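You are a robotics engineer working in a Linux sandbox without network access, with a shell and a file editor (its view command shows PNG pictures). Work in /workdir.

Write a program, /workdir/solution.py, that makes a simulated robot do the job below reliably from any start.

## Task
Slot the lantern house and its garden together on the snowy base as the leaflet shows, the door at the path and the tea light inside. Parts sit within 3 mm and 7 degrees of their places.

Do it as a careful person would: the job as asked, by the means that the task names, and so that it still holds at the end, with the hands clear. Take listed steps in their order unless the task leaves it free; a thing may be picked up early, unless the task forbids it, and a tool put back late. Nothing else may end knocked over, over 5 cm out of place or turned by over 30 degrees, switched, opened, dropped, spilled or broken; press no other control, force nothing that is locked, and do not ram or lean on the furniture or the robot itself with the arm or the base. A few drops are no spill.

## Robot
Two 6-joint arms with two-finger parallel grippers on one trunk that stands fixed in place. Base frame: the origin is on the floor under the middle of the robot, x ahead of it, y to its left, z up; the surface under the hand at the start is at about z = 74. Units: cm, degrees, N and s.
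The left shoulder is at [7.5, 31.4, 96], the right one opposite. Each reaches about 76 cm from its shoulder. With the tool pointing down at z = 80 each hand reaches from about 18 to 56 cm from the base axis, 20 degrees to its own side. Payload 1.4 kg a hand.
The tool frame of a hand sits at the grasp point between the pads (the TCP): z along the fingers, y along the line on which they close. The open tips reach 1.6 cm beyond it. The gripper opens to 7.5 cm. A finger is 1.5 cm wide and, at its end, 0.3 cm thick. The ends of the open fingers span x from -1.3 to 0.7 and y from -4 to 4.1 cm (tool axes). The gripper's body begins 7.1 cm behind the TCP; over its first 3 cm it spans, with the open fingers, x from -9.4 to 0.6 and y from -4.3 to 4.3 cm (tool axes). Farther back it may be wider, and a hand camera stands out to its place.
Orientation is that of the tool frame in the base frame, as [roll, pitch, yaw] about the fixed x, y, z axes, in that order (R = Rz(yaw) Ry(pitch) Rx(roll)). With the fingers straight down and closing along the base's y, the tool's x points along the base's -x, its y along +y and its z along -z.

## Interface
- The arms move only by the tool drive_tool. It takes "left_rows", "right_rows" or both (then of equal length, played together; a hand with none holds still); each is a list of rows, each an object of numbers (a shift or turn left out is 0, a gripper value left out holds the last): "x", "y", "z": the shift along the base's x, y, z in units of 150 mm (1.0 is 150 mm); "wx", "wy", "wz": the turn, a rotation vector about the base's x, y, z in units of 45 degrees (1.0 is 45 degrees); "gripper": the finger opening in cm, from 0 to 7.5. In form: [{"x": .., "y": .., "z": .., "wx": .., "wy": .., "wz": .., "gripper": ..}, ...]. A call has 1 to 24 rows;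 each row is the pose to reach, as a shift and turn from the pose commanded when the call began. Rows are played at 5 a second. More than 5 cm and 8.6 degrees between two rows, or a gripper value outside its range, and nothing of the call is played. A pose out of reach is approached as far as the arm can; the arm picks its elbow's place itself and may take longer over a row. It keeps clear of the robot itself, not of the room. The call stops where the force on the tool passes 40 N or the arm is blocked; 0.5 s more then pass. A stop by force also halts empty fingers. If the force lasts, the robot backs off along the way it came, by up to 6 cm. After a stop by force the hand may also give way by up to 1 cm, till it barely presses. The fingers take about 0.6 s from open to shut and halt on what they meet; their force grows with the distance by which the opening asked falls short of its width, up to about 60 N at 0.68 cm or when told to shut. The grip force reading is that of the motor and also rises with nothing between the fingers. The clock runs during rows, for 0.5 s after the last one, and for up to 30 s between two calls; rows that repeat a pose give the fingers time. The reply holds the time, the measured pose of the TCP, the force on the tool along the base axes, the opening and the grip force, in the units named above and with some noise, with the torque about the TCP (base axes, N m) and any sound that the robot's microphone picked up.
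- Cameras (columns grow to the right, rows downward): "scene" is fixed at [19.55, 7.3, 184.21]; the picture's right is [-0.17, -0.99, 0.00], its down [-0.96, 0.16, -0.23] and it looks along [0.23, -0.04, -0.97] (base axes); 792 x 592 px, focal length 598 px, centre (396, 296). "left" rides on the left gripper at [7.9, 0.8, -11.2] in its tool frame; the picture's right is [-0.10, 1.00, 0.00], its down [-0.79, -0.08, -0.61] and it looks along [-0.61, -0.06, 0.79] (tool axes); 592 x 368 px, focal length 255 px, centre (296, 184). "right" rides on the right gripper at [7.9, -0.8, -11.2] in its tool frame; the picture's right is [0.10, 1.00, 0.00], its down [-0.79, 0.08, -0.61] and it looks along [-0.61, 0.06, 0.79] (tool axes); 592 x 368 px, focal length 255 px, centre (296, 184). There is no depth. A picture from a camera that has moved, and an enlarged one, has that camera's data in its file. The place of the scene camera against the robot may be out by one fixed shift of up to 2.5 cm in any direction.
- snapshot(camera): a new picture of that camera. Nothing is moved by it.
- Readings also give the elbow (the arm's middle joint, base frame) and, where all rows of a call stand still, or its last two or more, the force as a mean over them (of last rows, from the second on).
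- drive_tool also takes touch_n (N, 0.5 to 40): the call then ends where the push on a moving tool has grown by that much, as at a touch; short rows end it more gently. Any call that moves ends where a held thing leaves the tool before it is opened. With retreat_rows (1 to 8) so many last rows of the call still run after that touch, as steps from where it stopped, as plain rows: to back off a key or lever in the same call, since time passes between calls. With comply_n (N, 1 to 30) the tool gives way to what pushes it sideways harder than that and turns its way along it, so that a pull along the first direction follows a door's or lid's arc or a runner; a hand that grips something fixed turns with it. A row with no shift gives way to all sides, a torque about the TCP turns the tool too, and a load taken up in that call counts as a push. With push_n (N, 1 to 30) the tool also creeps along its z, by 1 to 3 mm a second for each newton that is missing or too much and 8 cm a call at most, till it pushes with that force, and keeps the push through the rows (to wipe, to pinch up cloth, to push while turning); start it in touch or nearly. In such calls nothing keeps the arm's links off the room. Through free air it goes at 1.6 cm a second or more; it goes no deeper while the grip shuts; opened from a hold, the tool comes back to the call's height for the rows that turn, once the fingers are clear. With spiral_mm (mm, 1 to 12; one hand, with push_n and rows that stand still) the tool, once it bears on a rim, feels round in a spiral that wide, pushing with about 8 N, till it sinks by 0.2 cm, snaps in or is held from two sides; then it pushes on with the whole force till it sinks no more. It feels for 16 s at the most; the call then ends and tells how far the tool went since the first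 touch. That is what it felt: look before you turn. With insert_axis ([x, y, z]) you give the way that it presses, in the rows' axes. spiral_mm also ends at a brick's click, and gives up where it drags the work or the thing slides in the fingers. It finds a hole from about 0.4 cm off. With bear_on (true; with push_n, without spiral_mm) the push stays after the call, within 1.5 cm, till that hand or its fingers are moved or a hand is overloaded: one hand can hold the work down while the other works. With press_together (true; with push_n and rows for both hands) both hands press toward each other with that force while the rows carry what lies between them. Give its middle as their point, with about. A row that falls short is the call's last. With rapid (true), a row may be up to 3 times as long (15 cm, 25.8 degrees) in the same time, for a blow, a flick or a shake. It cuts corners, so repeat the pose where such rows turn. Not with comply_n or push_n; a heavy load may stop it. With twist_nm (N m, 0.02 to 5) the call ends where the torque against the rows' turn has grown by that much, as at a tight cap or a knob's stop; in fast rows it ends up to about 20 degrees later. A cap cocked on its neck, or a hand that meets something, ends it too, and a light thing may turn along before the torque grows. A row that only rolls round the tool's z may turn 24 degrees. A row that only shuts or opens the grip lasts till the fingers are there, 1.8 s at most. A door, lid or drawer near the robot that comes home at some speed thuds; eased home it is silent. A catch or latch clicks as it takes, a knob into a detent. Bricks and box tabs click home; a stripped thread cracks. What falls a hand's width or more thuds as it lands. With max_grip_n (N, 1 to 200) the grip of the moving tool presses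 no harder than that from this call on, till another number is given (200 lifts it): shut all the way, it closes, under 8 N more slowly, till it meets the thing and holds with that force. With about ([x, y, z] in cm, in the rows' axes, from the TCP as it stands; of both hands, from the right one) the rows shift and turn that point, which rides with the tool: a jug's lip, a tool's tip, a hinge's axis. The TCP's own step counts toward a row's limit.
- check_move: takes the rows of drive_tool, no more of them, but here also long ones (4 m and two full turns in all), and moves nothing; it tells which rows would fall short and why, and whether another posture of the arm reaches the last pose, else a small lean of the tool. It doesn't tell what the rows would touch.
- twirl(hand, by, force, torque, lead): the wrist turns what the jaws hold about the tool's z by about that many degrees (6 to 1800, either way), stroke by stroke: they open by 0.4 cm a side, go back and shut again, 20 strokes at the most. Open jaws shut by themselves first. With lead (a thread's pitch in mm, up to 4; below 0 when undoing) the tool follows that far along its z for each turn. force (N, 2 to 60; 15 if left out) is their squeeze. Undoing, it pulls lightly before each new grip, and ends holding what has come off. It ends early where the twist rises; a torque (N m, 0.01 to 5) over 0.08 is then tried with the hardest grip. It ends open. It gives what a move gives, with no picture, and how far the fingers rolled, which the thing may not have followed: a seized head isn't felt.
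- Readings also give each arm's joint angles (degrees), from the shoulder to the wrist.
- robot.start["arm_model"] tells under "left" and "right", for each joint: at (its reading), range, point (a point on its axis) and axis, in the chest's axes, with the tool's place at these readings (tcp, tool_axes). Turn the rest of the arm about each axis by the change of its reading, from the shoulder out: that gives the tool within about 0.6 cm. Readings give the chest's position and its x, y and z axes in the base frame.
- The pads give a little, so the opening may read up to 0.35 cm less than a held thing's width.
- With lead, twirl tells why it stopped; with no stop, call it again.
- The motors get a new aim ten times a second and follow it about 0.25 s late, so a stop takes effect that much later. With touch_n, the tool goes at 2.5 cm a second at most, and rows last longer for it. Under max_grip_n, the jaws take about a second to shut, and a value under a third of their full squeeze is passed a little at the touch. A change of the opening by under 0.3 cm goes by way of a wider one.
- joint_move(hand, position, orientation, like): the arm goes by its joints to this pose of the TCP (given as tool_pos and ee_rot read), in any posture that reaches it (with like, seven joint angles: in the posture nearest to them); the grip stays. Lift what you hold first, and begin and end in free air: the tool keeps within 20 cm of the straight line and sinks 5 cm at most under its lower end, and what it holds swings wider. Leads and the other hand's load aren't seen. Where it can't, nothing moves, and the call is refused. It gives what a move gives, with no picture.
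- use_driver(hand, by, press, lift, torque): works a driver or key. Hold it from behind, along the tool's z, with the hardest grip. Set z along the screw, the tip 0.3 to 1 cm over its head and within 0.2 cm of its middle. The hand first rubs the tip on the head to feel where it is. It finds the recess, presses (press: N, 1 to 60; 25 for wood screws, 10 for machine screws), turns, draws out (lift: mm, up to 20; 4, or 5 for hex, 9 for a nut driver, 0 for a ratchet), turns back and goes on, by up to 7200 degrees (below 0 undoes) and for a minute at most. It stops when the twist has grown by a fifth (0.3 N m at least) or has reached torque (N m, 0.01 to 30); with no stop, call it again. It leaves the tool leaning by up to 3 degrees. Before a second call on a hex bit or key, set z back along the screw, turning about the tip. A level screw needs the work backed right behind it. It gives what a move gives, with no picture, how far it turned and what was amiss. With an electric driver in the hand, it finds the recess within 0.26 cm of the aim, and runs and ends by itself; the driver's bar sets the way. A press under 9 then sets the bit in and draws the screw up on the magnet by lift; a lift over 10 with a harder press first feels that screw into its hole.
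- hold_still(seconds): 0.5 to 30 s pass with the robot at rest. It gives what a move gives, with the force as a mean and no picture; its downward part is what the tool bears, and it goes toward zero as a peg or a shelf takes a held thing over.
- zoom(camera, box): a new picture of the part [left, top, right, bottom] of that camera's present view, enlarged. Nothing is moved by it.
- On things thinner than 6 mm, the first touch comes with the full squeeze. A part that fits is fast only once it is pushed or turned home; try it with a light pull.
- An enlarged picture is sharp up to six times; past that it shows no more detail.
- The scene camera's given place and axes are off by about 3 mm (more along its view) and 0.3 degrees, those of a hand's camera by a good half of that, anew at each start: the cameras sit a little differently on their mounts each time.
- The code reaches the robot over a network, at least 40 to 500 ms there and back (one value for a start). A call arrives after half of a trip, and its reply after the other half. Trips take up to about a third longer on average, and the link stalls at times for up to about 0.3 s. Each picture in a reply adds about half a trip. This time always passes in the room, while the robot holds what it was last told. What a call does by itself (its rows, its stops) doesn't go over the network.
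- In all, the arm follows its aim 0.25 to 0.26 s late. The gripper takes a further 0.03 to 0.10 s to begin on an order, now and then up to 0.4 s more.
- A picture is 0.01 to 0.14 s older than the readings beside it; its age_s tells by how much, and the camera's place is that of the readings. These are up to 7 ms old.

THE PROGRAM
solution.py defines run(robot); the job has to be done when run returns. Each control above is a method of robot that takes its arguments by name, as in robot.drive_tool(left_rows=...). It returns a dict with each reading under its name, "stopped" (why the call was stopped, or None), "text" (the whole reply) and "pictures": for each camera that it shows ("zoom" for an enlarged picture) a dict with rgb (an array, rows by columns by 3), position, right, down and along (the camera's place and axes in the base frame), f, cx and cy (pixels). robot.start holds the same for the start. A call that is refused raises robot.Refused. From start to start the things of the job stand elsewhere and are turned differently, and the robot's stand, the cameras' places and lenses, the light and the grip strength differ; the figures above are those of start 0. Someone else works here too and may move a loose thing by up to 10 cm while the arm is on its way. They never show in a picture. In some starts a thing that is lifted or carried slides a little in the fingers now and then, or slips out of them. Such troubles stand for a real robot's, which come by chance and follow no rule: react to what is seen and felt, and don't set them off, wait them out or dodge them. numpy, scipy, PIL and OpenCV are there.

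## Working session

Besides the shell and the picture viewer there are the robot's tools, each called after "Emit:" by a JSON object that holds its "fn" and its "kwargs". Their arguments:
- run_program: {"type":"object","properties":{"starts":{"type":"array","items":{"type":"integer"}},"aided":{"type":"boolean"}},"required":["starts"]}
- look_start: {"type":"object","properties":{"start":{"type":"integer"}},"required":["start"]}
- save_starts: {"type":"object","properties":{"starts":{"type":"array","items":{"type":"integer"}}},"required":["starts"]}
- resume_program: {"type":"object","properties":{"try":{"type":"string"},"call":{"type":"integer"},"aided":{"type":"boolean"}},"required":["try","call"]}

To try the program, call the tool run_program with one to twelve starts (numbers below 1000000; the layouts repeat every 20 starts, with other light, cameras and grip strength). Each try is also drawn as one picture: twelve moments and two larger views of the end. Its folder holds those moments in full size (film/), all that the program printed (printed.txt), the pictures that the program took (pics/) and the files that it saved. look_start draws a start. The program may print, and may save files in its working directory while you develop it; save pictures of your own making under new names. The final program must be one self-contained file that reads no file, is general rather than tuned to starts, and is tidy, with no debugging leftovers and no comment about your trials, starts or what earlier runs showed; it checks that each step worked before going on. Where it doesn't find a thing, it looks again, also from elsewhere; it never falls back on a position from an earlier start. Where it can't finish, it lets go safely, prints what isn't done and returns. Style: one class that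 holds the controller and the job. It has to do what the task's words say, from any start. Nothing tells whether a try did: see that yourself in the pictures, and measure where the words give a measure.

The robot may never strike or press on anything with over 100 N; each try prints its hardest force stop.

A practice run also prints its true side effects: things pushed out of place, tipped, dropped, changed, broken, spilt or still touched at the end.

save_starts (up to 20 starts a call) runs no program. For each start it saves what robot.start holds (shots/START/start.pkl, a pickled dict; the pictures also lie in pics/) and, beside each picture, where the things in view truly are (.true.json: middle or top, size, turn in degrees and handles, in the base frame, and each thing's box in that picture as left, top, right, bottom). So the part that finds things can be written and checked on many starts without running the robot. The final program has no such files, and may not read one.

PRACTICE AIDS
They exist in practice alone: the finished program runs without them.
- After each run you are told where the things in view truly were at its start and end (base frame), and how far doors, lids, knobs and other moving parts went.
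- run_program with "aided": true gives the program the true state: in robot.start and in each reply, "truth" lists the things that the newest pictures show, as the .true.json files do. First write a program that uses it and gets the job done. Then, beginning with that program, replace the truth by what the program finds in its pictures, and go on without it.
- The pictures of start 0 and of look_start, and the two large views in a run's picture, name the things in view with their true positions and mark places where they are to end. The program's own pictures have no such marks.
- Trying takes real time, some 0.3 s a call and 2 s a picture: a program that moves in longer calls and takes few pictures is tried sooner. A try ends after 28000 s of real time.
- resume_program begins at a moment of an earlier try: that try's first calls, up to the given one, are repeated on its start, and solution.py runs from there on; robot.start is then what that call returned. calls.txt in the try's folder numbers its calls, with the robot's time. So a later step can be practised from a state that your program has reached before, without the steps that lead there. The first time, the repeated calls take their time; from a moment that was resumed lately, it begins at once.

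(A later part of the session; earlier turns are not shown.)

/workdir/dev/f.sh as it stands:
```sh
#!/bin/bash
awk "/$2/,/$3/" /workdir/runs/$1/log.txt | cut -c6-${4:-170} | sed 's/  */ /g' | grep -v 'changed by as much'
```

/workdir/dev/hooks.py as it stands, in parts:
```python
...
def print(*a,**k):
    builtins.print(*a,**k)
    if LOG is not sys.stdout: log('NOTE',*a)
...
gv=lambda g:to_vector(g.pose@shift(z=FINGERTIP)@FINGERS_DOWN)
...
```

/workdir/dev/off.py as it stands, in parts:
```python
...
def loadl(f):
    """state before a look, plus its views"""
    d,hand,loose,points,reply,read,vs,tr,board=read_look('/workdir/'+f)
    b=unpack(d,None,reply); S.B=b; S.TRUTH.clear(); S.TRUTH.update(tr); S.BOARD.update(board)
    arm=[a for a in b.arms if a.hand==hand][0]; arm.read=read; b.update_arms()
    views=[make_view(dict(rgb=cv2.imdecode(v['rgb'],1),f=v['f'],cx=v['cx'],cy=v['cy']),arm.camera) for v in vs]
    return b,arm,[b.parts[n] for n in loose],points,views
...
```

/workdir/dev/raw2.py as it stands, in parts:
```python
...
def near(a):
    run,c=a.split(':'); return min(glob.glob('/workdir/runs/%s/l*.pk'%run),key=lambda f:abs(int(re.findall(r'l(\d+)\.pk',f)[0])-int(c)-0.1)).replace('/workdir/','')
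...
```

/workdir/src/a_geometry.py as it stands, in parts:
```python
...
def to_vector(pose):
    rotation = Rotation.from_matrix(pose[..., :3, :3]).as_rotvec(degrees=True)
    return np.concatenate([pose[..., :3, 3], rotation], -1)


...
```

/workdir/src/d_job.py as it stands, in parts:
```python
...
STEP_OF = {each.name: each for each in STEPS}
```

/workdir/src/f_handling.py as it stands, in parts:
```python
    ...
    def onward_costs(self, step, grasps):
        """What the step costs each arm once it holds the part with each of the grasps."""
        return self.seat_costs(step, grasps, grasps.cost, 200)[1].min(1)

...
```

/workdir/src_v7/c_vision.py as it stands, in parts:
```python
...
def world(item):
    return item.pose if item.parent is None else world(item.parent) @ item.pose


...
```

```bash
cd /workdir && cat src/d_job.py
```

```text
# -------------------------------------------------------------------------------------- the job

GRASP = np.dtype([('pose', float, (4, 4)), ('width', float), ('opening', float), ('cost', float), ('low', bool)])
TILTS = (-10, 0, 10, 20, 30, 40, 47)
ALONG, ACROSS, ALL_ROUND = (0, 180), (90, -90), range(0, 360, 15)
UPRIGHT, FLAT = np.eye(4), turn('x', 90)
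FOUND, FITS, MISFITS, SURE_LEAD = 0.65, 0.55, 0.3, 12
TIGHT, LEEWAY = 0.6, 0.42


def grasps(spots, headings, tilts, width, slack, frame=UPRIGHT, low=False):
    """Tool poses in a part's axes, for spots of the fingertips in the frame, each with a cost.
    In a low grasp the fingertips go on down to what lies under them."""
    return [(frame @ hand_pose(x, y, z, heading, tilt) @ shift(z=-FINGERTIP), width, min(width + slack, 7.5), cost, low)
            for x, y, z, cost in spots for heading in headings for tilt in tilts]


def low_grasps(frame, headings, tilts, width, slack, cost=0.0):
    """With the fingertips' lowest corners just over the frame's origin."""
    return [grasp for heading in headings for tilt in tilts
            for spot in [(0.38 * np.sign(tilt), 0, 0.16 + 0.6 * abs(np.sin(np.radians(tilt))), cost)]
            for grasp in grasps([spot], [0], [tilt], width, slack, frame @ turn('z', heading), True)]


def plate_grasps(z, *offsets):
    return grasps([(0, 0, z, 0)] + [(side * x, 0, z, 0.5 * x) for x in offsets for side in (1, -1)], ALONG, TILTS, PLY, 1.4)


def pointed_grasps():
    """The fingers must pass beside the other half, or else hold the tip alone."""
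    beside = [grasps([(side * (0.98 + 1.6 * np.tan(np.radians(tilt))), 0, 5.0, 0)], [heading], [tilt], PLY, 1.4)
              for side, heading in zip((1, -1), ALONG) for tilt in (0, 10)]
    tip = [grasps([(0, 0, 7.0 + 0.25 * np.sin(np.radians(tilt)), 1)], ALONG, [tilt], PLY, 1.4) for tilt in TILTS[1:]]
    return sum(beside + tip, [])


def rim_grasps(frame, points, angles):
    """By the faces of a plate that lies in the frame's x and z and has these points, from several sides."""
    rows = []
    for side, offset in product(frame @ turn('y', np.array(angles)), (-0.3, 0, 0.3)):
        x, _, z = apply(inv(side), points).T
        across = x.min() + (0.5 + offset) * np.ptp(x)
        rows += grasps([(across, 0, z[abs(x - across) < 0.6].max() - 1.6, 1 + abs(offset))], ALONG, [0], PLY, 1.4, side)
    return rows


def edge_grasps(*spans, slack=1.2):
    """By the edges of a plate that lies. A span is its middle (x, z), its angle from upright, its width and a cost."""
    return [grasp for x, z, angle, width, cost in spans for side in ((1, -1) if x else (1,))
            for frame in [inv(FLAT) @ planar(side * x, -z, -PLY / 2, side * angle)]
            for grasp in low_grasps(frame, ALONG, (-20, 0, 20, 38, 55), width, slack, cost)]


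def light_grasps(tilts):
    """The fingertips stay above the ring."""
    return [grasp for tilt in tilts for sin in [np.sin(np.radians(tilt))]
            for grasp in grasps([(0, 0, 0.7 + 0.45 * abs(sin), 0)], [0], [tilt], 3.6, 2.2, shift(0.4 * sin))]


def chimney_grasps(tilts, sink=0.0):
    return [grasp for headings, width, cost in ((ALONG, 2.6, 0), (ACROSS, 2.2, 0.5)) for heading in headings for tilt in tilts
            for x in [sink * np.sign(tilt)]
            for grasp in grasps([(x, 0, 2.3, cost), (x, 0, 3.35, cost + 1)], [0], [tilt], width, 1.8, turn('z', heading))]


def turned(rows, yaws):
    return [(turn('z', yaw) @ pose, *rest) for yaw in yaws for pose, *rest in rows]


def part(name, model, colours, usual, rescues, rests, rock=3.0, turns=range(0, 360, 30), twin=None):
    """A thing to be fitted, with its usual grasps and more for when it has fallen. It lies in one of the rests,
    turned any way and rocked by about so many degrees. Turned by its twin angle it looks nearly the same;
    its lead tells how sure its turn is."""
    item = thing(name, model)
    more = usual + [(pose, width, opening, cost + 2, low) for pose, width, opening, cost, low in rescues]
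    tight = [(pose, width, width + TIGHT, cost + 4, low) for pose, width, opening, cost, low in more if opening > width + TIGHT]
    item.grasps, item.all_grasps = np.rec.array(usual, GRASP), np.rec.array(more + tight, GRASP)
    item.colours, item.rests, item.rock, item.turns, item.twin, item.lead = colours, rests, rock, turns, twin, 0.0
    item.known = item.seen = item.flat = name in RACKS
    item.placings = 0
    item.rack = item.pose = planar(*RACKS[name][:2], 0, RACKS[name][2]) if item.flat else np.eye(4)
    return item


def in_rack(item):
    return item.flat and not item.parent and tilt_of(item.pose) < 20 and norm((item.pose - item.rack)[:3, 3]) < 2


def unsure(item):
    return item.twin and not item.parent and item.lead < SURE_LEAD


def missing(item):
    return item.share < MISFITS and item.amount > 30


def doubles(item, other):
    """Whether two things of one colour would be in the same place."""
    parallel = abs(world(item)[:3, 1] @ world(other)[:3, 1]) > 0.9
    return parallel and item.colours == other.colours and norm(middle(item) - middle(other)) < 2


def lose(item):
    """Gives up what is known of the item's place, but for a hint where to look."""
    item.pose, item.parent, item.known, item.lead = world(item), None, False, 0.0


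def shun(item, grasp, price=3):
    """Makes a grasp, and those like it, dearer."""
    for rows in (item.grasps, item.all_grasps):
        distance, angle = apart(grasp.pose, rows.pose)
        rows.cost += price * np.exp(-(distance / 1.5) ** 2 - (angle / 25) ** 2)


def make_plates():
    """A gable that lies is too wide for the jaws, so one fingertip goes into a slot of it."""
    wall = [RED], plate_grasps(4.6, 1.5), edge_grasps(
        (0, 3.3, 0, 6.6, 0), (1.6, 3.3, 0, 6.6, 0.3), (3.1, 3.8, 0, 5.6, 0.6), (4.3, 3.8, 0, 5.6, 1), (0, 0.22, 90, 4.8, 2))
    kinds = {'door wall': (wall_shape(True), *wall), 'window wall': (wall_shape(False), *wall),
             'gable': (gable_shape(), [BEIGE], plate_grasps(7.0), edge_grasps((0.855, 1.5, 90, 6.62, 0), slack=0.42)),
             'tabbed half': (tabbed_tree_shape(), [GREEN], plate_grasps(5.7),
                             edge_grasps((0, 1.15, 90, 4.8, 0), (0, 3.4, 90, 3.8, 0.5), (0, 5.6, 90, 2.8, 1), (0, 0.22, 90, 2.4, 2))),
             'pointed half': (pointed_tree_shape(), [GREEN], pointed_grasps(),
                              edge_grasps((0, 0.15, 90, 4.8, 0.5), (0, 2.4, 90, 3.8, 0), (0, 4.6, 90, 2.8, 1))),
             'snowman': (snowman_shape(), [WHITE, RED, BLACK],
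                         plate_grasps(4.3) + grasps([(0, 0, 5.65, 3)], ACROSS, TILTS, 1.2, 1.4),
                         edge_grasps((0, 2.05, 90, 3.0, 0), (0, 3.2, 0, 6.4, 1), (0, 4.15, 90, 2.1, 1))),
             'fence': (fence_shape(), [TAN], plate_grasps(2.2, 1.2) + grasps([(0, 0, 2.2, 3)], ACROSS, TILTS, 6.68, 1.4),
                       edge_grasps((0, 2.2, 90, 6.68, 0), (1.8, 1.95, 0, 3.9, 0.5), (0, 0.22, 90, 4.4, 2)))}
    return [part(name, model, colours, usual, edges + rim_grasps(UPRIGHT, model.skin, ALL_ROUND[::2]), [FLAT, UPRIGHT], 6)
            for name in RACKS for key, (model, colours, usual, edges) in kinds.items() if name.endswith(key)]


def make_parts():
    crest = [(-0.3, 0, 5.4, 0), (-1.7, 0, 5.4, 0.5), (-3.2, 0, 5.4, 1.5), (3.7, 0, 5.4, 3)]
    crest = (grasps(crest, ALONG, TILTS, PLY, 1.8) + grasps([(-1.6, 0, 5.6, 3)], ACROSS, TILTS, 5.1, 1.6)
             + grasps([(3.73, 0, 5.6, 4)], ACROSS, TILTS, 1.34, 1.4))
    eave = shift(0, 3.65, 1.15) @ turn('x', 45)
    slopes = turned(rim_grasps(eave, apply(eave, np.mgrid[-4.7:4.8:0.47, :1, -1.45:1.5:0.58].reshape(3, -1).T), range(90, 271, 30)), ALONG)
    slants = chimney_grasps((-105, -90, -75, -60, -50, -44, 52, 62, 75, 90, 105, 120, 128, 135), 0.5)
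    sides = [turn('x', 88.5), turn('y', 88.5)]
    ends = turned([grasp for side, headings in zip(sides, (ALONG, ACROSS))
                   for grasp in low_grasps(inv(resting(chimney_shape(), side)), headings, TILTS[1::2] + (47,), 3.85, 1.8, 4)], ALONG)
    return make_plates() + [
        part('base', base_shape(), [WHITE], low_grasps(shift(y=RING_Y), ALL_ROUND, TILTS[1:], 4.3, 2.0), [], [UPRIGHT], 0, twin=180),
        part('roof', roof_shape(), [BROWN], crest, slopes, [UPRIGHT], 4, twin=180),
        part('chimney', chimney_shape(), [RED], chimney_grasps(TILTS) + slants,
             chimney_grasps((-140, 140, 180)) + chimney_grasps((-40, 40, 47, 52), -0.5) + ends, [UPRIGHT] + sides, twin=90),
        part('tea light', light_shape(), [WHITE], turned(light_grasps((-35, -20, *TILTS, 60, 72)), ALL_ROUND),
             turned(light_grasps((-120, -60, 100, 135, 170)), ALL_ROUND), [UPRIGHT], 10, [0])]


def step(name, seat, turns, entry, supports=(), on='base', press=0.3, tolerance=LEEWAY):
    """A part's seat, the turns that leave it the same, and the height over it at which the joint begins.
    The hand aims that much past the seat to press it home; it is in place if seen within the tolerance."""
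    seats = (seat[..., None, :, :] @ turn('z', np.array(turns))).reshape(-1, 4, 4)
    return Record(name=name, seats=seats, entry=entry, supports=supports, on=on, press=press, tolerance=tolerance)


def slot(name):
    return shift(*SLOTS[name][:2], -1)


WALLS, GABLES = ('door wall', 'window wall'), ('first gable', 'second gable')
ROOF_SEAT = shift(0, RING_Y, 9.2 - ROOF_INSIDE)
STEPS = [step('tea light', shift(y=RING_Y), ALL_ROUND, 0.5),
         step('door wall', slot('door wall'), ALONG, 1.0),
         step('window wall', slot('window wall'), ALONG, 1.0),
         step('first gable', shift(-3.6, RING_Y), ACROSS, 5.6, WALLS),
         step('second gable', shift(3.6, RING_Y), ACROSS, 5.6, WALLS),
         step('roof', ROOF_SEAT, [0], 1.5, GABLES, press=-0.1, tolerance=0.16),
         step('chimney', shift(CHIMNEY_X, 0, ROOF_RIDGE - 1.03), ALONG, 1.85, on='roof', press=0.1),
         step('first tabbed half', slot('left'), ALONG, 1.0),
         step('second tabbed half', slot('right'), ALONG, 1.0),
         step('first pointed half', raised(slot('left'), 1), ACROSS, 6.8, ['first tabbed half']),
         step('second pointed half', raised(slot('right'), 1), ACROSS, 6.8, ['second tabbed half']),
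         step('snowman', slot('snowman'), [0], 1.0),
         step('fence', slot('fence'), ALONG, 1.0)]
STEP_OF = {each.name: each for each in STEPS}
```

```bash
cd /workdir && bash dev/f.sh 035_start129 "c795 feel" "c944 STEP" 200 | grep -v "look " | head -70; cat dev/why.py; ls runs/035_start129 | grep -v pk | head
```

```text
import sys; sys.path.insert(0,'/workdir')
from dev.raw2 import *
from collections import Counter
def why(b,it,g=None):
    g=it.all_grasps if g is None else g; P=world(it)@g.pose; r=b.reach_costs(P,3).min(0); ok=np.flatnonzero(r<NO_WAY); print(it.name,to_vector(world(it)),'grasps',len(g),'reachable',len(ok))
    others=b.surroundings(it); rows=[]
    bodies=b.hand_bodies(b.arms[0],P[ok],g.opening[ok]); G=np.array([[clearance(m,p,o.shape,world(o)) for o in others]+[lowest([(m,p)])-TABLE_Z] for m,p in bodies])
    names=[o.name for o in others]+['table']; worst=G.min((0,1))
    for i in np.argsort(-worst)[:6]:
        bi,oi=np.unravel_index(G[...,i].argmin(),G.shape[:2]); print('  ',gv(g[ok[i]]),'w %.1f'%g.width[ok[i]],'reach %.1f gap %.2f'%(r[ok[i]],worst[i]),'HFF'[bi],names[oi])
if __name__=='__main__':
  for a in sys.argv[1:]:
    f,n=a.split('='); b,arm,loose,points,views=loadl(near(f)); it=b.parts[n.replace('_',' ')]; why(b,it)
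calls.txt
film
film.png
log.txt
pics
printed.txt
solution.py
```

```bash
cd /workdir && cat dev/f.sh; awk '/c795 /,/c944 STEP/' runs/035_start129/log.txt | tr -s ' ' | grep -v " look " | cut -c1-190 | head -80
```

```text
#!/bin/bash
awk "/$2/,/$3/" /workdir/runs/$1/log.txt | cut -c6-${4:-170} | sed 's/  */ /g' | grep -v 'changed by as much'
 977 c795 feel left 0.45 F [0.7, -0.5, 5.7]
 981 c801 first pointed half 0.95/149 [-0.3 -0.01 -0.04 -0.02 2.42 -0. ] err [ 0.01 -0.08 -0.06] yaw -0.8/-0.5 tilt 2.7/3
 981 c801 hover [-0.57 0.37 0.96 0.38 -2.46 1.28]
 985 c806 first pointed half 0.97/149 [ 0.01 -0.01 -0. 0.01 -0.06 -0.02] err [ 0.07 -0.07 -0.09] yaw 0.1/0.5 tilt 0.2/1
 985 c806 hover [-0.17 0.09 0.02 -0.15 -0.2 0.08]
 989 c811 first pointed half 0.96/152 [-0.02 -0.01 0.01 -0. -0.01 -0.01] err [ 0.09 -0.07 -0.07] yaw 0.1/0.5 tilt 0.3/0
 989 c811 hover [ 0.04 0.02 -0.07 -0.04 0.31 -0.18]
 992 c816 first pointed half 0.96/151 [-0. -0.02 -0.01 0.01 -0.01 -0.01] err [ 0.05 -0.11 -0.1 ] yaw 0.0/0.5 tilt 0.2/0
 993 c817 feel left 0.05 F [-1.0, -0.2, 1.0]
 998 c820 feel left 0.16 F [0.3, -0.3, 2.3]
1002 c826 first pointed half 0.92/146 [ 0.24 -0. -0. -0.79 -0.2 -0.75] err [ 0. 0.02 -0. ] yaw -0.7/0.5 tilt 0.8/0
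1002 c826 STEP first tabbed half base left 1.1 [ 0. 0. 5.7 0. -20. 0. ] w 0.3
1010 c836 hover [ 0.84 -0.71 -0.42 -0.39 3.41 0.83]
1012 c839 hover [-0.06 -0.07 -0.06 -0.03 -0.33 0.05]
1015 c843 ! stopped in row 3 (left hand): the force on the tool changed by as much as was asked; the commanded pose now lies on the row's line, as far along as th
1016 c844 ! stopped in row 3 (left hand): the force on the tool changed by as much as was asked; the commanded pose now lies on the row's line, as far along as th
1016 c844 feel left 2.62 F [-3.2, 0.4, -0.5]
1017 c845 NOTE the fingers missed the first tabbed half; looking round
1017 c845 SURVEY 2
1020 c849 base 0.90/79 [ 0.19 0.01 0. 0. 0. -0.08] err [-0. -0.15 0.05] yaw -60.7/-60.5 tilt 0.0/0
1025 c853 base 0.90/48 [-0.09 -0.03 0. 0. 0. 0.24] err [-0.07 -0.08 0.05] yaw -60.4/-60.5 tilt 0.0/0
1025 c853 STEP first tabbed half base left 4.1 [ 0. 0. 5.7 0. -40. 0. ] w 0.3
1034 c862 hover [ 0.62 -0.76 -0.69 -0.26 3.06 0.39]
1036 c865 hover [-0.02 -0.14 0.05 0.18 0.19 0.31]
1039 c870 feel left 0.11 F [3.0, 0.9, -1.2]
1040 c873 closed gap 0.00
1041 c875 NOTE the fingers missed the first tabbed half; looking round
1041 c875 SURVEY 2
1044 c879 first tabbed half 0.14/24 [-0.03 -0.03 -0.01 0.1 0.04 0.09] err [-3.46 -1.38 3.23] yaw -63.5/-60.5 tilt 5.7/90
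1044 c879 base 0.91/72 [ 0.08 -0.01 0. 0. 0. -0.25] err [-0.04 -0.15 0.05] yaw -60.7/-60.5 tilt 0.0/0
1046 c881 first tabbed half 0.02/152 [-0.06 0.09 -0.02 0.78 -0.63 0.74] err [-3.48 -1.28 3.21] yaw -62.8/-60.5 tilt 5.5/90
1047 c883 first tabbed half 0.03/143 [-0.36 0.05 -0.04 0.38 0.87 0.29] err [-3.6 -1. 3.15] yaw -62.5/-60.5 tilt 4.6/90
1048 c885 first tabbed half 0.07/13 [-0.01 0. -0. 0. -0.03 -0. ] err [2.72 4.61 1.6 ] yaw -90.0/-60.5 tilt 0.0/90
1050 c887 first tabbed half 0.03/145 [ 0.03 -0. 0.24 -1.82 0.7 0.02] err [-3.27 -1.98 3.04] yaw -60.7/-60.5 tilt 2.0/90
1051 c888 recognise first tabbed half 2 [-3.79 12.84 2.4 ] 0.96/221 sure 1.11 err [-0.08 -0.07 0.1 ] yaw 119.3/-60.5 tilt 90.1/90 0.9s
1051 c888 released first tabbed half [ 0.03 0.05 1.21 90.11 -0.61 0.64] 0.96/221 not seated
1055 c891 first tabbed half 1.00/9 [-0.08 -0.04 -0.04 -0.21 0.04 -0.08] err [-0.08 -0.16 0.08] yaw 119.4/-60.5 tilt 89.9/90
1055 c891 base 0.94/72 [-0.06 -0. 0. 0. 0. -0.03] err [-0.07 -0.1 0.05] yaw -60.7/-60.5 tilt 0.0/0
1056 c891 STEP first tabbed half HANDOVER left 14.4 [ 0. 0.01 5.6 -69.28 -69.28 -69.28] w 2.8 [-30.78 -2.64 21.82 25.13 128.11 48.61] [ -0.65 0. 1.78 -173.87 -0. 46.59]
1062 c897 first tabbed half 0.81/196 [ 0.08 -0.17 0.15 0.03 -0.08 -0.3 ] err [ 0.01 -0.02 -0.09] yaw 119.3/-60.5 tilt 89.9/90
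1066 c903 first tabbed half 0.79/206 [ 0.01 -0.02 -0. -0.13 -0.07 -0.58] err [ 0.01 -0.02 -0.1 ] yaw 119.2/-60.5 tilt 89.8/90
1066 c903 hover [ 0.66 0.7 -0.1 -0.51 2.45 0.39]
1068 c906 first tabbed half 0.76/202 [ 0. -0. 0. -0.08 0.03 0.09] err [ 0.01 -0.01 -0.1 ] yaw 119.3/-60.5 tilt 89.7/90
1068 c906 hover [-0.07 0.12 -0.03 0. 0.34 -0.14]
1070 c909 first tabbed half 0.75/200 [ 0. 0. -0. 0.02 -0.01 -0.03] err [ 0.01 -0.01 -0.1 ] yaw 119.2/-60.5 tilt 89.7/90
1070 c910 feel left 0.04 F [-0.2, 1.1, -0.5]
1072 c913 first tabbed half 0.46/218 [-0.01 -0.02 0.01 -0.72 0.13 0.47] err [ 0.02 -0.01 -0.07] yaw 119.4/-60.5 tilt 89.0/90
1073 c914 closed gap 2.67
1076 c916 feel left 0.12 F [-0.1, 0.1, -0.3]
1082 c922 first tabbed half 0.77/242 [0.28 0.09 0.14 0.65 0.05 0.04] err [-0.03 -0.09 -0.15] yaw 142.8/-37.5 tilt 125.4/126
1089 c927 first tabbed half 0.76/241 [-0. 0. -0. 0.05 -0. -0.02] err [-0.04 -0.13 -0.17] yaw 142.7/-37.5 tilt 125.6/126
1092 c931 first tabbed half 0.77/241 [-0. -0. 0. -0. 0. -0.] err [ 0.05 -0.14 -0.18] yaw 142.7/-37.5 tilt 125.6/126
1092 c931 hover [ 0.71 -0.03 0.46 0.45 -5.32 0.92]
1094 c934 first tabbed half 0.76/241 [ 0. 0. -0. 0.01 -0. -0. ] err [ 0.05 -0.14 -0.18] yaw 142.7/-37.5 tilt 125.6/126
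1094 c934 hover [ 0.01 0.16 0.15 -0.1 0.25 -0.05]
1096 c937 first tabbed half 0.76/241 [-0. -0. 0. -0.01 0. -0. ] err [ 0.05 -0.14 -0.18] yaw 142.7/-37.5 tilt 125.6/126
1097 c938 feel left 0.05 F [-0.7, -0.8, 0.2]
1098 c940 first tabbed half 0.79/194 [ 0.01 -0.06 0.02 -0.37 -0.07 -0.56] err [ 0.06 -0.16 -0.12] yaw 143.0/-37.5 tilt 125.3/126
1100 c941 closed gap 0.23
1108 c944 STEP first tabbed half HANDOVER right 12.7 [ -0.65 0. 1.83 -173.86 0. 46.6 ] w 0.3 [-15.37 -5.17 17.36 -93.77 69.23 77.24] [ -0.04 0. 3.9 -90. -0. 155.88]
```

View /workdir/runs/035_start129/film.png

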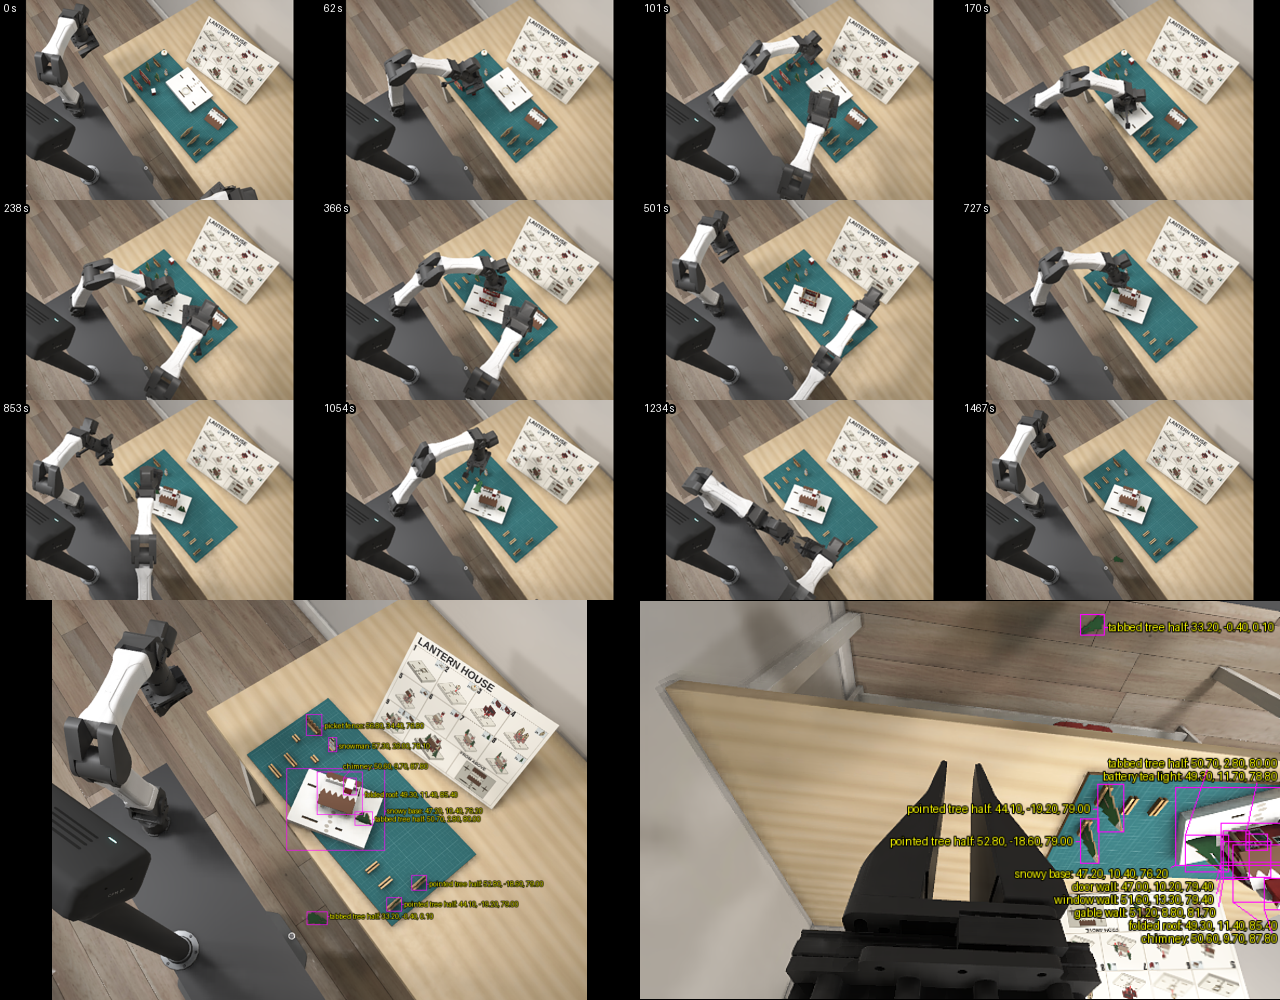

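```bash
cd /workdir && export OMP_NUM_THREADS=1; cat dev/off.py | head -60; cat > /tmp/w.py <<'E'
import sys; sys.path.insert(0,'/workdir')
from dev.raw2 import *
b,arm,loose,points,views=loadl(near('035_start129:1000'))
it=b.parts['first tabbed half']; st=STEP_OF[it.name]
print([(p.name,p.known,p.parent.name if p.parent else None,np.round(to_vector(world(p)),1)) for p in b.parts.values()])
oc=b.onward_costs(st,it.grasps)
for g,c in zip(it.grasps,oc.T): print(gv(g),round(g.cost,1),np.round(c,1))
E
python3 /tmp/w.py 2>&1 | tail -40
```

```text
import sys,gzip,pickle,os; sys.path.insert(0,'/workdir'); os.chdir('/tmp')
import solution as S
from solution import *
class Fake: n=0
S.TAP=Fake(); S.SAVE=False; S.LOG=sys.stdout
def load(f):
    d,vs,tr=pickle.load(gzip.open('/workdir/'+f)); b=Builder.__new__(Builder); vars(b).update(d); S.B=b; S.TRUTH.clear(); S.TRUTH.update(tr)
    views=[make_view(dict(rgb=v.rgb,f=v.f,cx=v.centre[0],cy=v.centre[1]),v.camera) for v in vs]
    return b,views
def armof(b,views): return [a for a in b.arms if a.camera is views[0].camera][0]
def loadl(f):
    """state before a look, plus its views"""
    d,hand,loose,points,reply,read,vs,tr,board=read_look('/workdir/'+f)
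    b=unpack(d,None,reply); S.B=b; S.TRUTH.clear(); S.TRUTH.update(tr); S.BOARD.update(board)
    arm=[a for a in b.arms if a.hand==hand][0]; arm.read=read; b.update_arms()
    views=[make_view(dict(rgb=cv2.imdecode(v['rgb'],1),f=v['f'],cx=v['cx'],cy=v['cy']),arm.camera) for v in vs]
    return b,arm,[b.parts[n] for n in loose],points,views
def show(b,views,out,k=1.5,want=None):
    th=b.things(); want=want or [t for t in th if t is not b.trunk and 'hand' not in t.name]
    cv2.imwrite(out,np.hstack([overlay(v,th,want,k) for v in views])[...,::-1])
[('door wall', True, 'base', array([ -6.4,   1.9,   1.1,  -1.4,   0.4, -60.6])), ('window wall', True, 'base', array([ -1.5,   4.6,   1.2,  -0.7,   0.3, -60.3])), ('first gable', True, 'base', array([-5.7,  6.4,  2.2, -0. , -0. , 29.4])), ('second gable', True, 'base', array([-2.2,  0.1,  2.2, -0. ,  0.1, 29.3])), ('first tabbed half', True, 'right hand', array([-23. ,  -6.5,  16.8,  64.9, -46.4,  86. ])), ('second tabbed half', True, 'base', array([ -3.1,  -5.8,   1.2,   0.1,  -0.2, 119.1])), ('first pointed half', True, None, array([ -2.3, -27.2,  -0. ,  -0.8,  -0.2,  -0.7])), ('second pointed half', True, None, array([-11. , -27.2,   0. ,   0. ,   0. ,   0. ])), ('snowman', True, None, array([  5.,  17.,   0.,   0.,   0., -90.])), ('fence', True, None, array([  5. ,  25.5,   0. ,   0. ,   0. , -90. ])), ('base', True, None, array([ -6.2,   2. ,   2.2,   0. ,   0. , -60.7])), ('roof', True, 'base', array([ -3.9,   3.2,   6.8,   0.2,   0.2, -60.2])), ('chimney', True, 'roof', array([ -2.9,   1.4,  10.8,   0.1,  -1.5, 119.5])), ('tea light', True, 'base', array([-3.9,  3.2,  2.2, -0.3, -0.1, -1. ]))]
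[ 0.   0.   5.7  0.  10.   0. ] 0.0 [2000. 2000.]
[ 0.   0.   5.7  0.  -0.   0. ] 0.0 [1000.6 2000. ]
[  0.    0.    5.7   0.  -10.    0. ] 0.0 [1000.4 2000. ]
[  0.    0.    5.7   0.  -20.    0. ] 0.0 [   0.5 1000. ]
[  0.    0.    5.7   0.  -30.    0. ] 0.0 [   0.8 1000. ]
[  0.    0.    5.7   0.  -40.    0. ] 0.0 [   1.2 1000. ]
[  0.    0.    5.7   0.  -47.    0. ] 0.0 [   1.6 1000. ]
[  0.     0.     5.7  -15.69   0.   179.32] 0.0 [2000. 2000.]
[  0.    0.    5.7   0.   -0.  180. ] 0.0 [1000.6 2000. ]
[  0.     0.     5.7   15.69  -0.   179.32] 0.0 [1000.4 2000. ]
[  0.     0.     5.7   31.26  -0.   177.27] 0.0 [   0.5 1000. ]
[  0.     0.     5.7   46.59  -0.   173.87] 0.0 [   0.8 1000. ]
[  0.     0.     5.7   61.56  -0.   169.14] 0.0 [   1.2 1000. ]
[  0.     0.     5.7   71.77  -0.   165.07] 0.0 [   1.6 1000. ]
```

```bash
cd /workdir && for s in 131 134; do grep -B3 -A22 "has left its place" runs/035_start$s/log.txt | tr -s ' ' | grep -v " look " | grep -v "changed by" | cut -c1-170; echo; done | head -80
```

```text
 423 c342 second gable 0.30/36 [ 0.1 -0.12 0.01 0.17 -0.14 0.32] err [-0.05 -0.02 0.05] yaw -82.3/-82.0 tilt 0.3/0
 423 c342 roof 0.94/417 [-0.04 0.23 -0.27 0.67 -0.32 0.06] err [-0.02 0.02 -0.01] yaw -173.3/-173.0 tilt 1.3/1
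 423 c342 released first gable [ 0.08 0.01 -0.26 -4.09 -2.44 -0.16] 0.92/9 not seated
 423 c342 NOTE the first gable has left its place; looking round
 423 c342 SURVEY 2
 434 c347 first gable 0.82/28 [ 0.2 0.02 0.04 2.67 1.8 -0.16] err [ 0.15 -0.16 -0.13] yaw -82.3/-82.0 tilt 1.6/1
 434 c347 base 0.97/115 [-0.06 0.02 0. 0. 0. -0.09] err [-0.04 -0.03 0.14] yaw -172.1/-172.0 tilt 0.0/1
 445 c350 first gable 0.67/25 [-0.19 -0.02 0.06 0.83 -0.29 0.45] err [ 0.04 0.04 -0.07] yaw -81.8/-82.0 tilt 1.1/1
 445 c350 base 0.88/101 [0.08 0.11 0. 0. 0. 0.4 ] err [-0.11 -0.14 0.15] yaw -171.7/-172.0 tilt 0.0/1
 445 c350 STEP roof board right 0.4 [ -0.36 -0. 5.26 31.08 0.09 177.27] w 0.3 [ 3. -39. -0.9 0. 0. 150. ]
 451 c354 roof 0.92/403 [-0.22 -0.26 -0.33 -0.61 2.02 0.23] err [-0.02 0.01 -0.25] yaw 149.9/150.0 tilt 1.6/2
 461 c361 roof 0.84/737 [ 0.08 0.02 0.1 0.08 -0.15 -0. ] err [-0.05 0.06 -0.12] yaw 149.7/150.0 tilt 0.6/0
 461 c361 hover [-0.31 -0.24 -0.59 -0.12 0.61 0.36]
 466 c366 roof 0.85/743 [ 0.02 -0.01 -0. -0.03 -0. 0.02] err [-0.03 0.11 -0.03] yaw 149.6/150.0 tilt 0.1/0
 466 c366 hover [-0.04 -0.08 -0.04 0.15 0.07 0.35]
 470 c371 roof 0.85/734 [-0. -0.01 -0.02 0.02 0.06 0.03] err [-0.07 0.11 -0.05] yaw 150.0/150.0 tilt 0.1/0
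 470 c371 hover [-0.08 -0.05 0.01 0.14 0.01 -0.04]

 841 c696 base 0.92/194 [ 0.17 -0. -0. 0. -0. -1.13] err [-0.04 -0.04 0.05] yaw 135.8/136.0 tilt 0.0/0
 841 c696 first tabbed half 0.82/71 [-0.33 -0.16 -0.12 -0.54 0.52 -1.46] err [-0.29 0.16 -0.3 ] yaw -45.4/-44.0 tilt 0.8/0
 841 c696 released first tabbed half [-0.29 0.01 -0.3 0.71 -0.46 -1.14] 0.82/71 not seated
 841 c696 NOTE the first tabbed half has left its place; looking round
 841 c696 SURVEY 2
 851 c700 base 0.91/68 [ 0.07 -0.09 0. 0. 0. 0. ] err [-0.02 0.08 0.05] yaw 135.8/136.0 tilt 0.0/0
 859 c703 first tabbed half 1.00/26 [ 0.26 0.09 0.01 -0.05 0.27 0.43] err [-0.03 0.03 -0.29] yaw -44.9/-44.0 tilt 0.7/0
 859 c703 base 0.91/76 [-0.2 0.11 0. 0. -0. 0.17] err [ 0.05 -0.14 0.05] yaw 136.0/136.0 tilt 0.0/0
 859 c703 STEP first pointed half board right 0.3 [ 1.12 -0. 4.96 -0. -9.94 0. ] w 0.3 [ -2.5 -27.2 0. 0. 0. 0. ]
 875 c714 first pointed half 0.78/154 [ 0.05 -0.02 -0.04 0.01 -0.04 -0.01] err [ 0.06 0.04 -0.04] yaw -1.7/-2.0 tilt 1.3/1
 875 c714 hover [ 0.05 -0.07 -0.81 0.48 1.3 1.62]
 880 c719 first pointed half 0.77/156 [-0.01 0.01 0.03 -0.04 -0. 0. ] err [0.01 0.08 0.03] yaw -0.4/0.0 tilt 0.3/0
 880 c719 hover [-0.03 -0.11 -0.07 0.37 0.12 0.31]
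 884 c724 first pointed half 0.74/157 [ 0.01 -0.01 -0.02 -0. -0.01 -0.04] err [ 0.03 -0.01 -0.06] yaw -0.1/0.0 tilt 0.1/0
 887 c727 feel left 0.06 F [-0.9, 0.0, -0.7]
--
 980 c817 base 0.93/183 [ 0.17 -0.01 -0. 0. -0. -1.21] err [-0.03 -0.03 0.05] yaw 135.8/136.0 tilt 0.0/0
 980 c817 first tabbed half 0.84/69 [-0.32 -0.16 -0.14 -0.4 0.54 -1.6 ] err [-0.26 0.14 -0.36] yaw -45.1/-44.0 tilt 0.7/0
 980 c817 released first tabbed half [-0.25 0. -0.36 0.6 -0.43 -0.86] 0.84/69 not seated
 980 c817 NOTE the first tabbed half has left its place; looking round
 980 c817 SURVEY 2
 987 c821 base 0.82/54 [ 0.02 -0.02 0. 0. -0. 0.12] err [-0.03 0. 0.05] yaw 135.9/136.0 tilt 0.0/0
 989 c823 chimney 0.94/129 [-0.75 0.43 -0.01 -0.31 -3.37 5.76] err [ 0.09 -0.42 -0.3 ] yaw 139.9/-40.0 tilt 2.6/4
 989 c823 released chimney [-0.64 0.43 0.01 0.91 -2.44 4. ] 0.94/129 not seated
 995 c826 first tabbed half 0.91/17 [ 0.22 0.05 0.02 0.01 0.68 -0.45] err [-0.04 -0.02 -0.34] yaw -45.5/-44.0 tilt 0.7/0
 995 c826 base 0.89/75 [-0.21 0.08 0. 0. -0. 0.38] err [ 0.06 -0.2 0.05] yaw 136.3/136.0 tilt 0.0/0
 995 c826 chimney 1.00/27 [ 0.3 -0.3 0.09 -0.35 -0.49 0.02] err [ 0.06 -0.01 -0.2 ] yaw 140.0/-40.0 tilt 3.1/4
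 995 c826 STEP first pointed half board right 0.3 [ 1.4 -0. 4.99 -0. -10.21 -0. ] w 0.3 [ -2.5 -27.2 0. 0. 0. 0. ]
1010 c837 first pointed half 0.79/156 [-0.03 -0.01 -0.07 0.01 0.56 -0.02] err [ 0.07 0.05 -0.04] yaw -1.8/-2.0 tilt 2.2/2
1010 c837 hover [ 0.03 -0.18 -0.58 0.44 2.16 1.72]
1014 c842 first pointed half 0.79/161 [-0.02 0.01 0.02 -0.04 -0.02 -0. ] err [ 0.03 0.02 -0.03] yaw -0.4/0.0 tilt 0.1/0
1014 c842 hover [ 0.07 -0.08 -0.03 0.18 -0.05 0.33]
```

```bash
cd /workdir && cat dev/hooks.py; ls dev
```

```text
# ---- dev hooks
import time, pickle, json, os, traceback
np.set_printoptions(precision=2,suppress=True,linewidth=220)
TRUTH={}
class Tap:
    def __init__(s,r): s.r=r; s.start=r.start; s.Refused=r.Refused; s.n=0; s.pics=0; s.note(r.start)
    def note(s,rep):
        if rep.get('truth'):
            seen={}
            for t in rep['truth']: seen.setdefault(t['name'],[]).append(t)
            TRUTH.update(seen)
        if 'clock' in rep: s.clock=rep['clock']
    def __getattr__(s,k):
        f=getattr(s.r,k)
        def g(**kw):
            rep=f(**kw); s.n+=1; s.pics+=k in('snapshot','zoom'); s.note(rep)
            if k=='drive_tool':
                extra=[l for l in rep['text'].split('\n') if l.strip() and not l.startswith(('left_','right_','chest','clock')) and 'joints allow' not in l]
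                if extra: log('   !',' | '.join(extra).replace('; the commanded pose is now the measured one','')[:150])
            return rep
        return g
LOG=open('log.txt','w'); T0=time.time(); TAP=None
import builtins
def log(*a): builtins.print('%4.0f c%d'%(time.time()-T0,TAP.n if TAP else 0),*a,file=LOG,flush=True)
def overlay(view,things,wanted,k=1,spacing=5):
    s=edge_samples(view,things,wanted,spacing)
    im=cv2.resize(np.clip(view.rgb,0,255).astype(np.uint8),None,fx=k,fy=k,interpolation=cv2.INTER_CUBIC)
    if len(s.owner):
        off,mer=edge_peaks(view,s,4); good=((mer>0.25)&(abs(off)<1+np.hypot(.7,.012*view.f/s.depth)[:,None])).any(1)
        for p,g in zip(s.pixels,good): cv2.circle(im,tuple(int(v) for v in np.round((p*k-0.5)*16)),14,(0,255,0) if g else (255,0,255),-1,cv2.LINE_AA,4)
    return im
def dump(b,views,tag,extra=()):
    th=b.things()+[e for e in extra if not e.known]; want=[t for t in th if t is not b.trunk and 'hand' not in t.name]
    im=np.hstack([overlay(v,th,want,1.5) for v in views])
    cv2.imwrite('o%03d_%s.jpg'%(TAP.n,tag.replace(' ','_')),im[...,::-1],[1,88])
def state(b,views,tag):
    d={k:v for k,v in vars(b).items() if k not in('robot','reply')}; d['reply']={k:v for k,v in b.reply.items() if k not in('pictures',)}
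    vs=[Record(camera=v.camera,f=v.f,centre=v.centre,rgb=v.rgb.astype(np.uint8)) for v in views]
    import gzip; pickle.dump((d,vs,dict(TRUTH)),gzip.open('s%03d_%s.pk'%(TAP.n,tag.replace(' ','_')),'wb',1))
def pack(b):
    nm=lambda p:None if p is None else p.name
    return dict(placed=getattr(b,'base_placed',None),errors=b.errors.copy(),doubt=b.doubt.copy(),leaflet=(b.leaflet.pose,b.leaflet.share,b.leaflet.amount),
        arms=[dict(skew=a.skew,command=a.command,read=a.read,mount=a.mount,cam=a.camera.pose,load=nm(a.load),origin=getattr(a,'origin',None),width=a.width,parked=a.parked) for a in b.arms],
        parts={n:dict(pose=i.pose,parent=nm(i.parent),known=i.known,seen=getattr(i,'seen',i.known or i.flat),lead=i.lead,share=i.share,amount=i.amount) for n,i in b.parts.items()})
def unpack(st,robot,reply):
    b=Builder.__new__(Builder)
    fake=Record(start=dict(reply,pictures={h:dict(position=[0,0,0],right=[1,0,0],down=[0,1,0],along=[0,0,1]) for h in SIDE}))
    Builder.__init__(b,fake); b.robot=robot; b.errors,b.doubt=st['errors'],st['doubt']; b.leaflet.pose,b.leaflet.share,b.leaflet.amount=st['leaflet']
    frames={**b.frames,**{a.tool.name:a.tool for a in b.arms},None:None}
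    for a,d in zip(b.arms,st['arms']):
        a.command,a.read,a.mount,a.camera.pose,a.load,a.width,a.parked=d['command'],d['read'],d['mount'],d['cam'],frames[d['load']],d['width'],d['parked']
    for n,d in st['parts'].items():
        i=b.parts[n]; i.pose,i.parent,i.known,i.lead,i.share,i.amount=d['pose'],frames[d['parent']],d['known'],d['lead'],d['share'],d['amount']
        i.seen=d.get('seen',i.known or i.flat)
    b.base_placed=st['placed'] if st.get('placed') is not None else b.parts['tea light'].parent is not None
    for a,d in zip(b.arms,st['arms']): a.origin=d.get('origin'); a.skew=d.get('skew',np.eye(4))
    b.update_arms(); return b
def read_look(f):
    import gzip
    pre,reply,read,vs,tr,board=pickle.load(gzip.open(f)); d,hand,loose,points=pickle.loads(pre)
    if 'trunk' in d: d=pack(Record(**d))
    return d,hand,loose,points,reply,read,vs,tr,board
def resume(robot,f):
    global TAP,B
    d,hand,loose,points,reply,read,vs,tr,board=read_look('/workdir/runs/'+f)
    TRUTH.update(tr); BOARD.update(board); TAP=Tap(robot); TAP.n=int(f[-6:-3])-len(vs); B=unpack(d,TAP,reply)
    arm=[a for a in B.arms if a.hand==hand][0]; B.look(arm,[B.parts[n] for n in loose],points); return B,arm
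def shot(arm,tag,zoom=None):
    p=TAP.snapshot(camera=arm.hand)['pictures'][arm.hand]
    if zoom is not None: p=TAP.zoom(camera=arm.hand,box=zoom)['pictures']['zoom']
    cv2.imwrite('x%03d_%s.png'%(TAP.n,tag),np.asarray(p['rgb'])[...,::-1])
KEY={'base':'snowy base','tea light':'battery tea light','roof':'folded roof','fence':'picket fence','gable':'gable wall','tabbed half':'tabbed tree half','pointed half':'pointed tree half','leaflet':'lantern house leaflet'}
BOARD={}
def truth_frame(robot):
    tr=robot.start.get('truth')
    if not tr: return
    g=lambda n:[t for t in tr if n in t['name']]
    if g('door') and len(g('gable'))==2:
        d=np.array(g('door')[0]['centre'][:2]); m=np.mean([t['centre'][:2] for t in g('gable')],0); v=d-m; yaw=np.degrees(np.arctan2(v[1],v[0])-np.arctan2(40.6,-3))
        BOARD['pose']=planar(*(d+m)/2,74.9,yaw)@shift(10.5,-1.2); return
    if not g('board'): return
    b=g('board')[0]; yaw=b['yaw']+90
    if g('door') and len(g('gable'))==2:
        v=np.array(g('door')[0]['centre'][:2])-np.mean([t['centre'][:2] for t in g('gable')],0); yaw=np.degrees(np.arctan2(v[1],v[0])-np.arctan2(40.6,-3))
    BOARD['pose']=planar(*b['centre'][:2],74.9,yaw)
def versus(item):
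    if not BOARD: return ''
    n=item.name.replace('first ','').replace('second ',''); L=TRUTH.get(KEY.get(n,n),[])
    if not L: return 'no truth'
    c=middle(item); P=apply(inv(BOARD['pose']),[t['centre'] for t in L]); i=norm(P-c,axis=1).argmin(); t=L[i]
    return 'err %s yaw %.1f/%.1f tilt %.1f/%s'%(c-P[i],yaw_of(world(item)),wrap(t['yaw']-yaw_of(BOARD['pose'])),tilt_of(world(item)),t['tilt'])
def patch(name,after):
    f=getattr(Builder,name)
    def g(self,*a,**k):
        t=time.time(); r=f(self,*a,**k); after(self,r,time.time()-t,*a,**k); return r
    setattr(Builder,name,g)
_look=Builder.look; VIEWS=[]
patch('picture',lambda s,r,t,*a:VIEWS.__setitem__(slice(None),[r])); patch('close_up',lambda s,r,t,*a:VIEWS.append(r))
def look(self,arm,loose,points=None):
    t=time.time(); p=arm.tool.pose.copy(); before=[world(i) for i in loose]
    if SAVE: pre=pickle.dumps((pack(self),arm.hand,[i.name for i in loose],points))
    r=_look(self,arm,loose,points)
    log('  look',arm.hand,r is not None,to_vector(inv(p)@arm.tool.pose),'board %.2f/%d'%(self.board.share,self.board.amount))
    for i,w in zip(loose,before):
        if i.amount>5: log('      ',i.name,'%.2f/%d'%(i.share,i.amount),to_vector(inv(w)@world(i)),versus(i))
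    if SAVE:
        import gzip; pickle.dump((pre,{k:v for k,v in self.reply.items() if k!='pictures'},arm.read,[dict(f=v.f,cx=v.centre[0],cy=v.centre[1],rgb=cv2.imencode('.png',v.rgb.astype(np.uint8),[16,1])[1]) for v in VIEWS],dict(TRUTH),BOARD),gzip.open('l%03d.pk'%TAP.n,'wb',1))
    return r
Builder.look=look
_rec=recognise
def recognise(views,clues,things,item,poses,rise,rock):
    t=time.time()
    r=_rec(views,clues,things,item,poses,rise,rock); log('  recognise',item.name,len(views),middle(item),'%.2f/%d sure %.2f'%(item.share,item.amount,r),versus(item),'%.1fs'%(time.time()-t)); return r
_tw=compare_twin
def compare_twin(view,things,item):
    _tw(view,things,item); log('  twin',item.name,'lead %.0f %.2f/%d'%(item.lead,item.share,item.amount),versus(item))
patch('fit_camera',lambda s,r,t,arm:log('camera',arm.hand,to_vector(arm.camera.pose@inv(arm.mount)),np.array([f.share for f in arm.fingers])))
SAVE=True
import builtins
def print(*a,**k):
    builtins.print(*a,**k)
    if LOG is not sys.stdout: log('NOTE',*a)
import sys
def before(name,first):
    f=getattr(Builder,name)
    def g(self,*a,**k): first(self,*a,**k); return f(self,*a,**k)
    setattr(Builder,name,g)
gv=lambda g:to_vector(g.pose@shift(z=FINGERTIP)@FINGERS_DOWN)
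before('deliver',lambda s,item,w:log('STEP',item.name,w.step.on if w.step else 'HANDOVER',w.arm.hand,'%.1f'%w.cost,gv(w.grasp),'w %.1f'%w.grasp.width,*(() if w.step and w.step.on!='board' else (to_vector(w.goal),)),*(() if w.step else (gv(w.take),))))
before('carry_base',lambda s,w:log('STEP base',w.arm.hand,to_vector(w.path[0]),to_vector(w.path[-1])))
before('settle',lambda s,arm,goal:log('  hover',to_vector(inv(goal)@arm.tool.pose)))
before('survey',lambda s,*a:log('SURVEY',*a))
patch('feel_to',lambda s,r,t,arm,goal,*a:log('  feel left %.2f'%r,'F',s.reply[arm.hand+'_force']))
patch('set_fingers',lambda s,r,t,arm,o,*a:o==0 and log('  closed gap %.2f'%arm.gap))
patch('plan_route',lambda s,r,t,st:(t>5 or r.cost>=NO_WAY) and log('  route',st.name,'%.1f'%r.cost,'%.0fs'%t))
def _rv(s,r,t,it,tol=None):
    if r and tol is None: return
    st=STEP_OF[it.name]; d=to_vector(inv(world(s.frames[st.on])@st.seats)@world(it))
    log('  released',st.name,d[norm(d,axis=1).argmin()],'%.2f/%d'%(it.share,it.amount),'SITS' if it.parent else 'not seated')
patch('review',_rv)
def _init(s,r,t,robot):
    global B; B=s
patch('__init__',_init)
_run=run
def run(robot):
    global TAP
    truth_frame(robot); TAP=Tap(robot)
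    try: _run(TAP)
    except Exception: log(traceback.format_exc()); print('EXC')
    final(B)
def go_on(b,outlooks=0):
    b.get_ready=lambda:None
    if not outlooks:
        sv=b.survey
        def once(*a): b.survey=sv
        b.survey=once
    try: b.build()
    except InterruptedError as e: print('Stopping',e)
    b.finish(); print('undone',[e.name for e in b.undone()]); final(b)
def final(b):
    B0=TRUTH.get('snowy base')
    if not B0: return
    P=planar(*B0[0]['centre'][:2],B0[0]['centre'][2]+0.9,B0[0]['yaw'])
    for st in STEPS:
        it=b.parts[st.name]; n=st.name.replace('first ','').replace('second ',''); L=TRUTH.get(KEY.get(n,n),[])
        seat=(ROOF_SEAT if st.on=='roof' else np.eye(4))@st.seats[0]; c=apply(seat,[(it.shape.low+it.shape.high)/2])[0]
        if not L: continue
        Q=apply(inv(P),[t['centre'] for t in L])-c; i=norm(Q,axis=1).argmin()
        log('FINAL',st.name,Q[i],'yaw %.0f tilt %s'%(wrap(L[i]['yaw']-B0[0]['yaw']-yaw_of(seat)),L[i]['tilt']))
__pycache__
base0.py
brief.sh
col.py
collect.py
det.py
ed.py
err7.py
err7b.py
errfit.py
f.sh
fall.py
fall.sh
fall2.py
fallen
fing.py
fing2.py
fing3.py
fitarm.py
gather.py
hooks.py
leaf.py
lost.py
lost.sh
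lost2.py
make.sh
near.py
off.py
outl.py
outl2.py
ov.py
pa.sh
plan_all.py
poses_023.pk
prof.py
pv.py
raw.py
raw2.py
reg.py
reg.sh
reg7.py
reg_007_start15.pkl
reg_007_start22.pkl
reg_007_start44.pkl
reg_007_start7.pkl
regcmp.py
run_carry.py
run_drop.py
run_osc.py
run_steps.py
run_survey.py
run_x.py
shade.py
sig.py
sim.py
stat.py
stat2.py
step7.py
tall.py
tall2.py
tl.py
tri.py
troof.py
troof2.py
tune.py
v.py
van.py
vis.py
why.py
```

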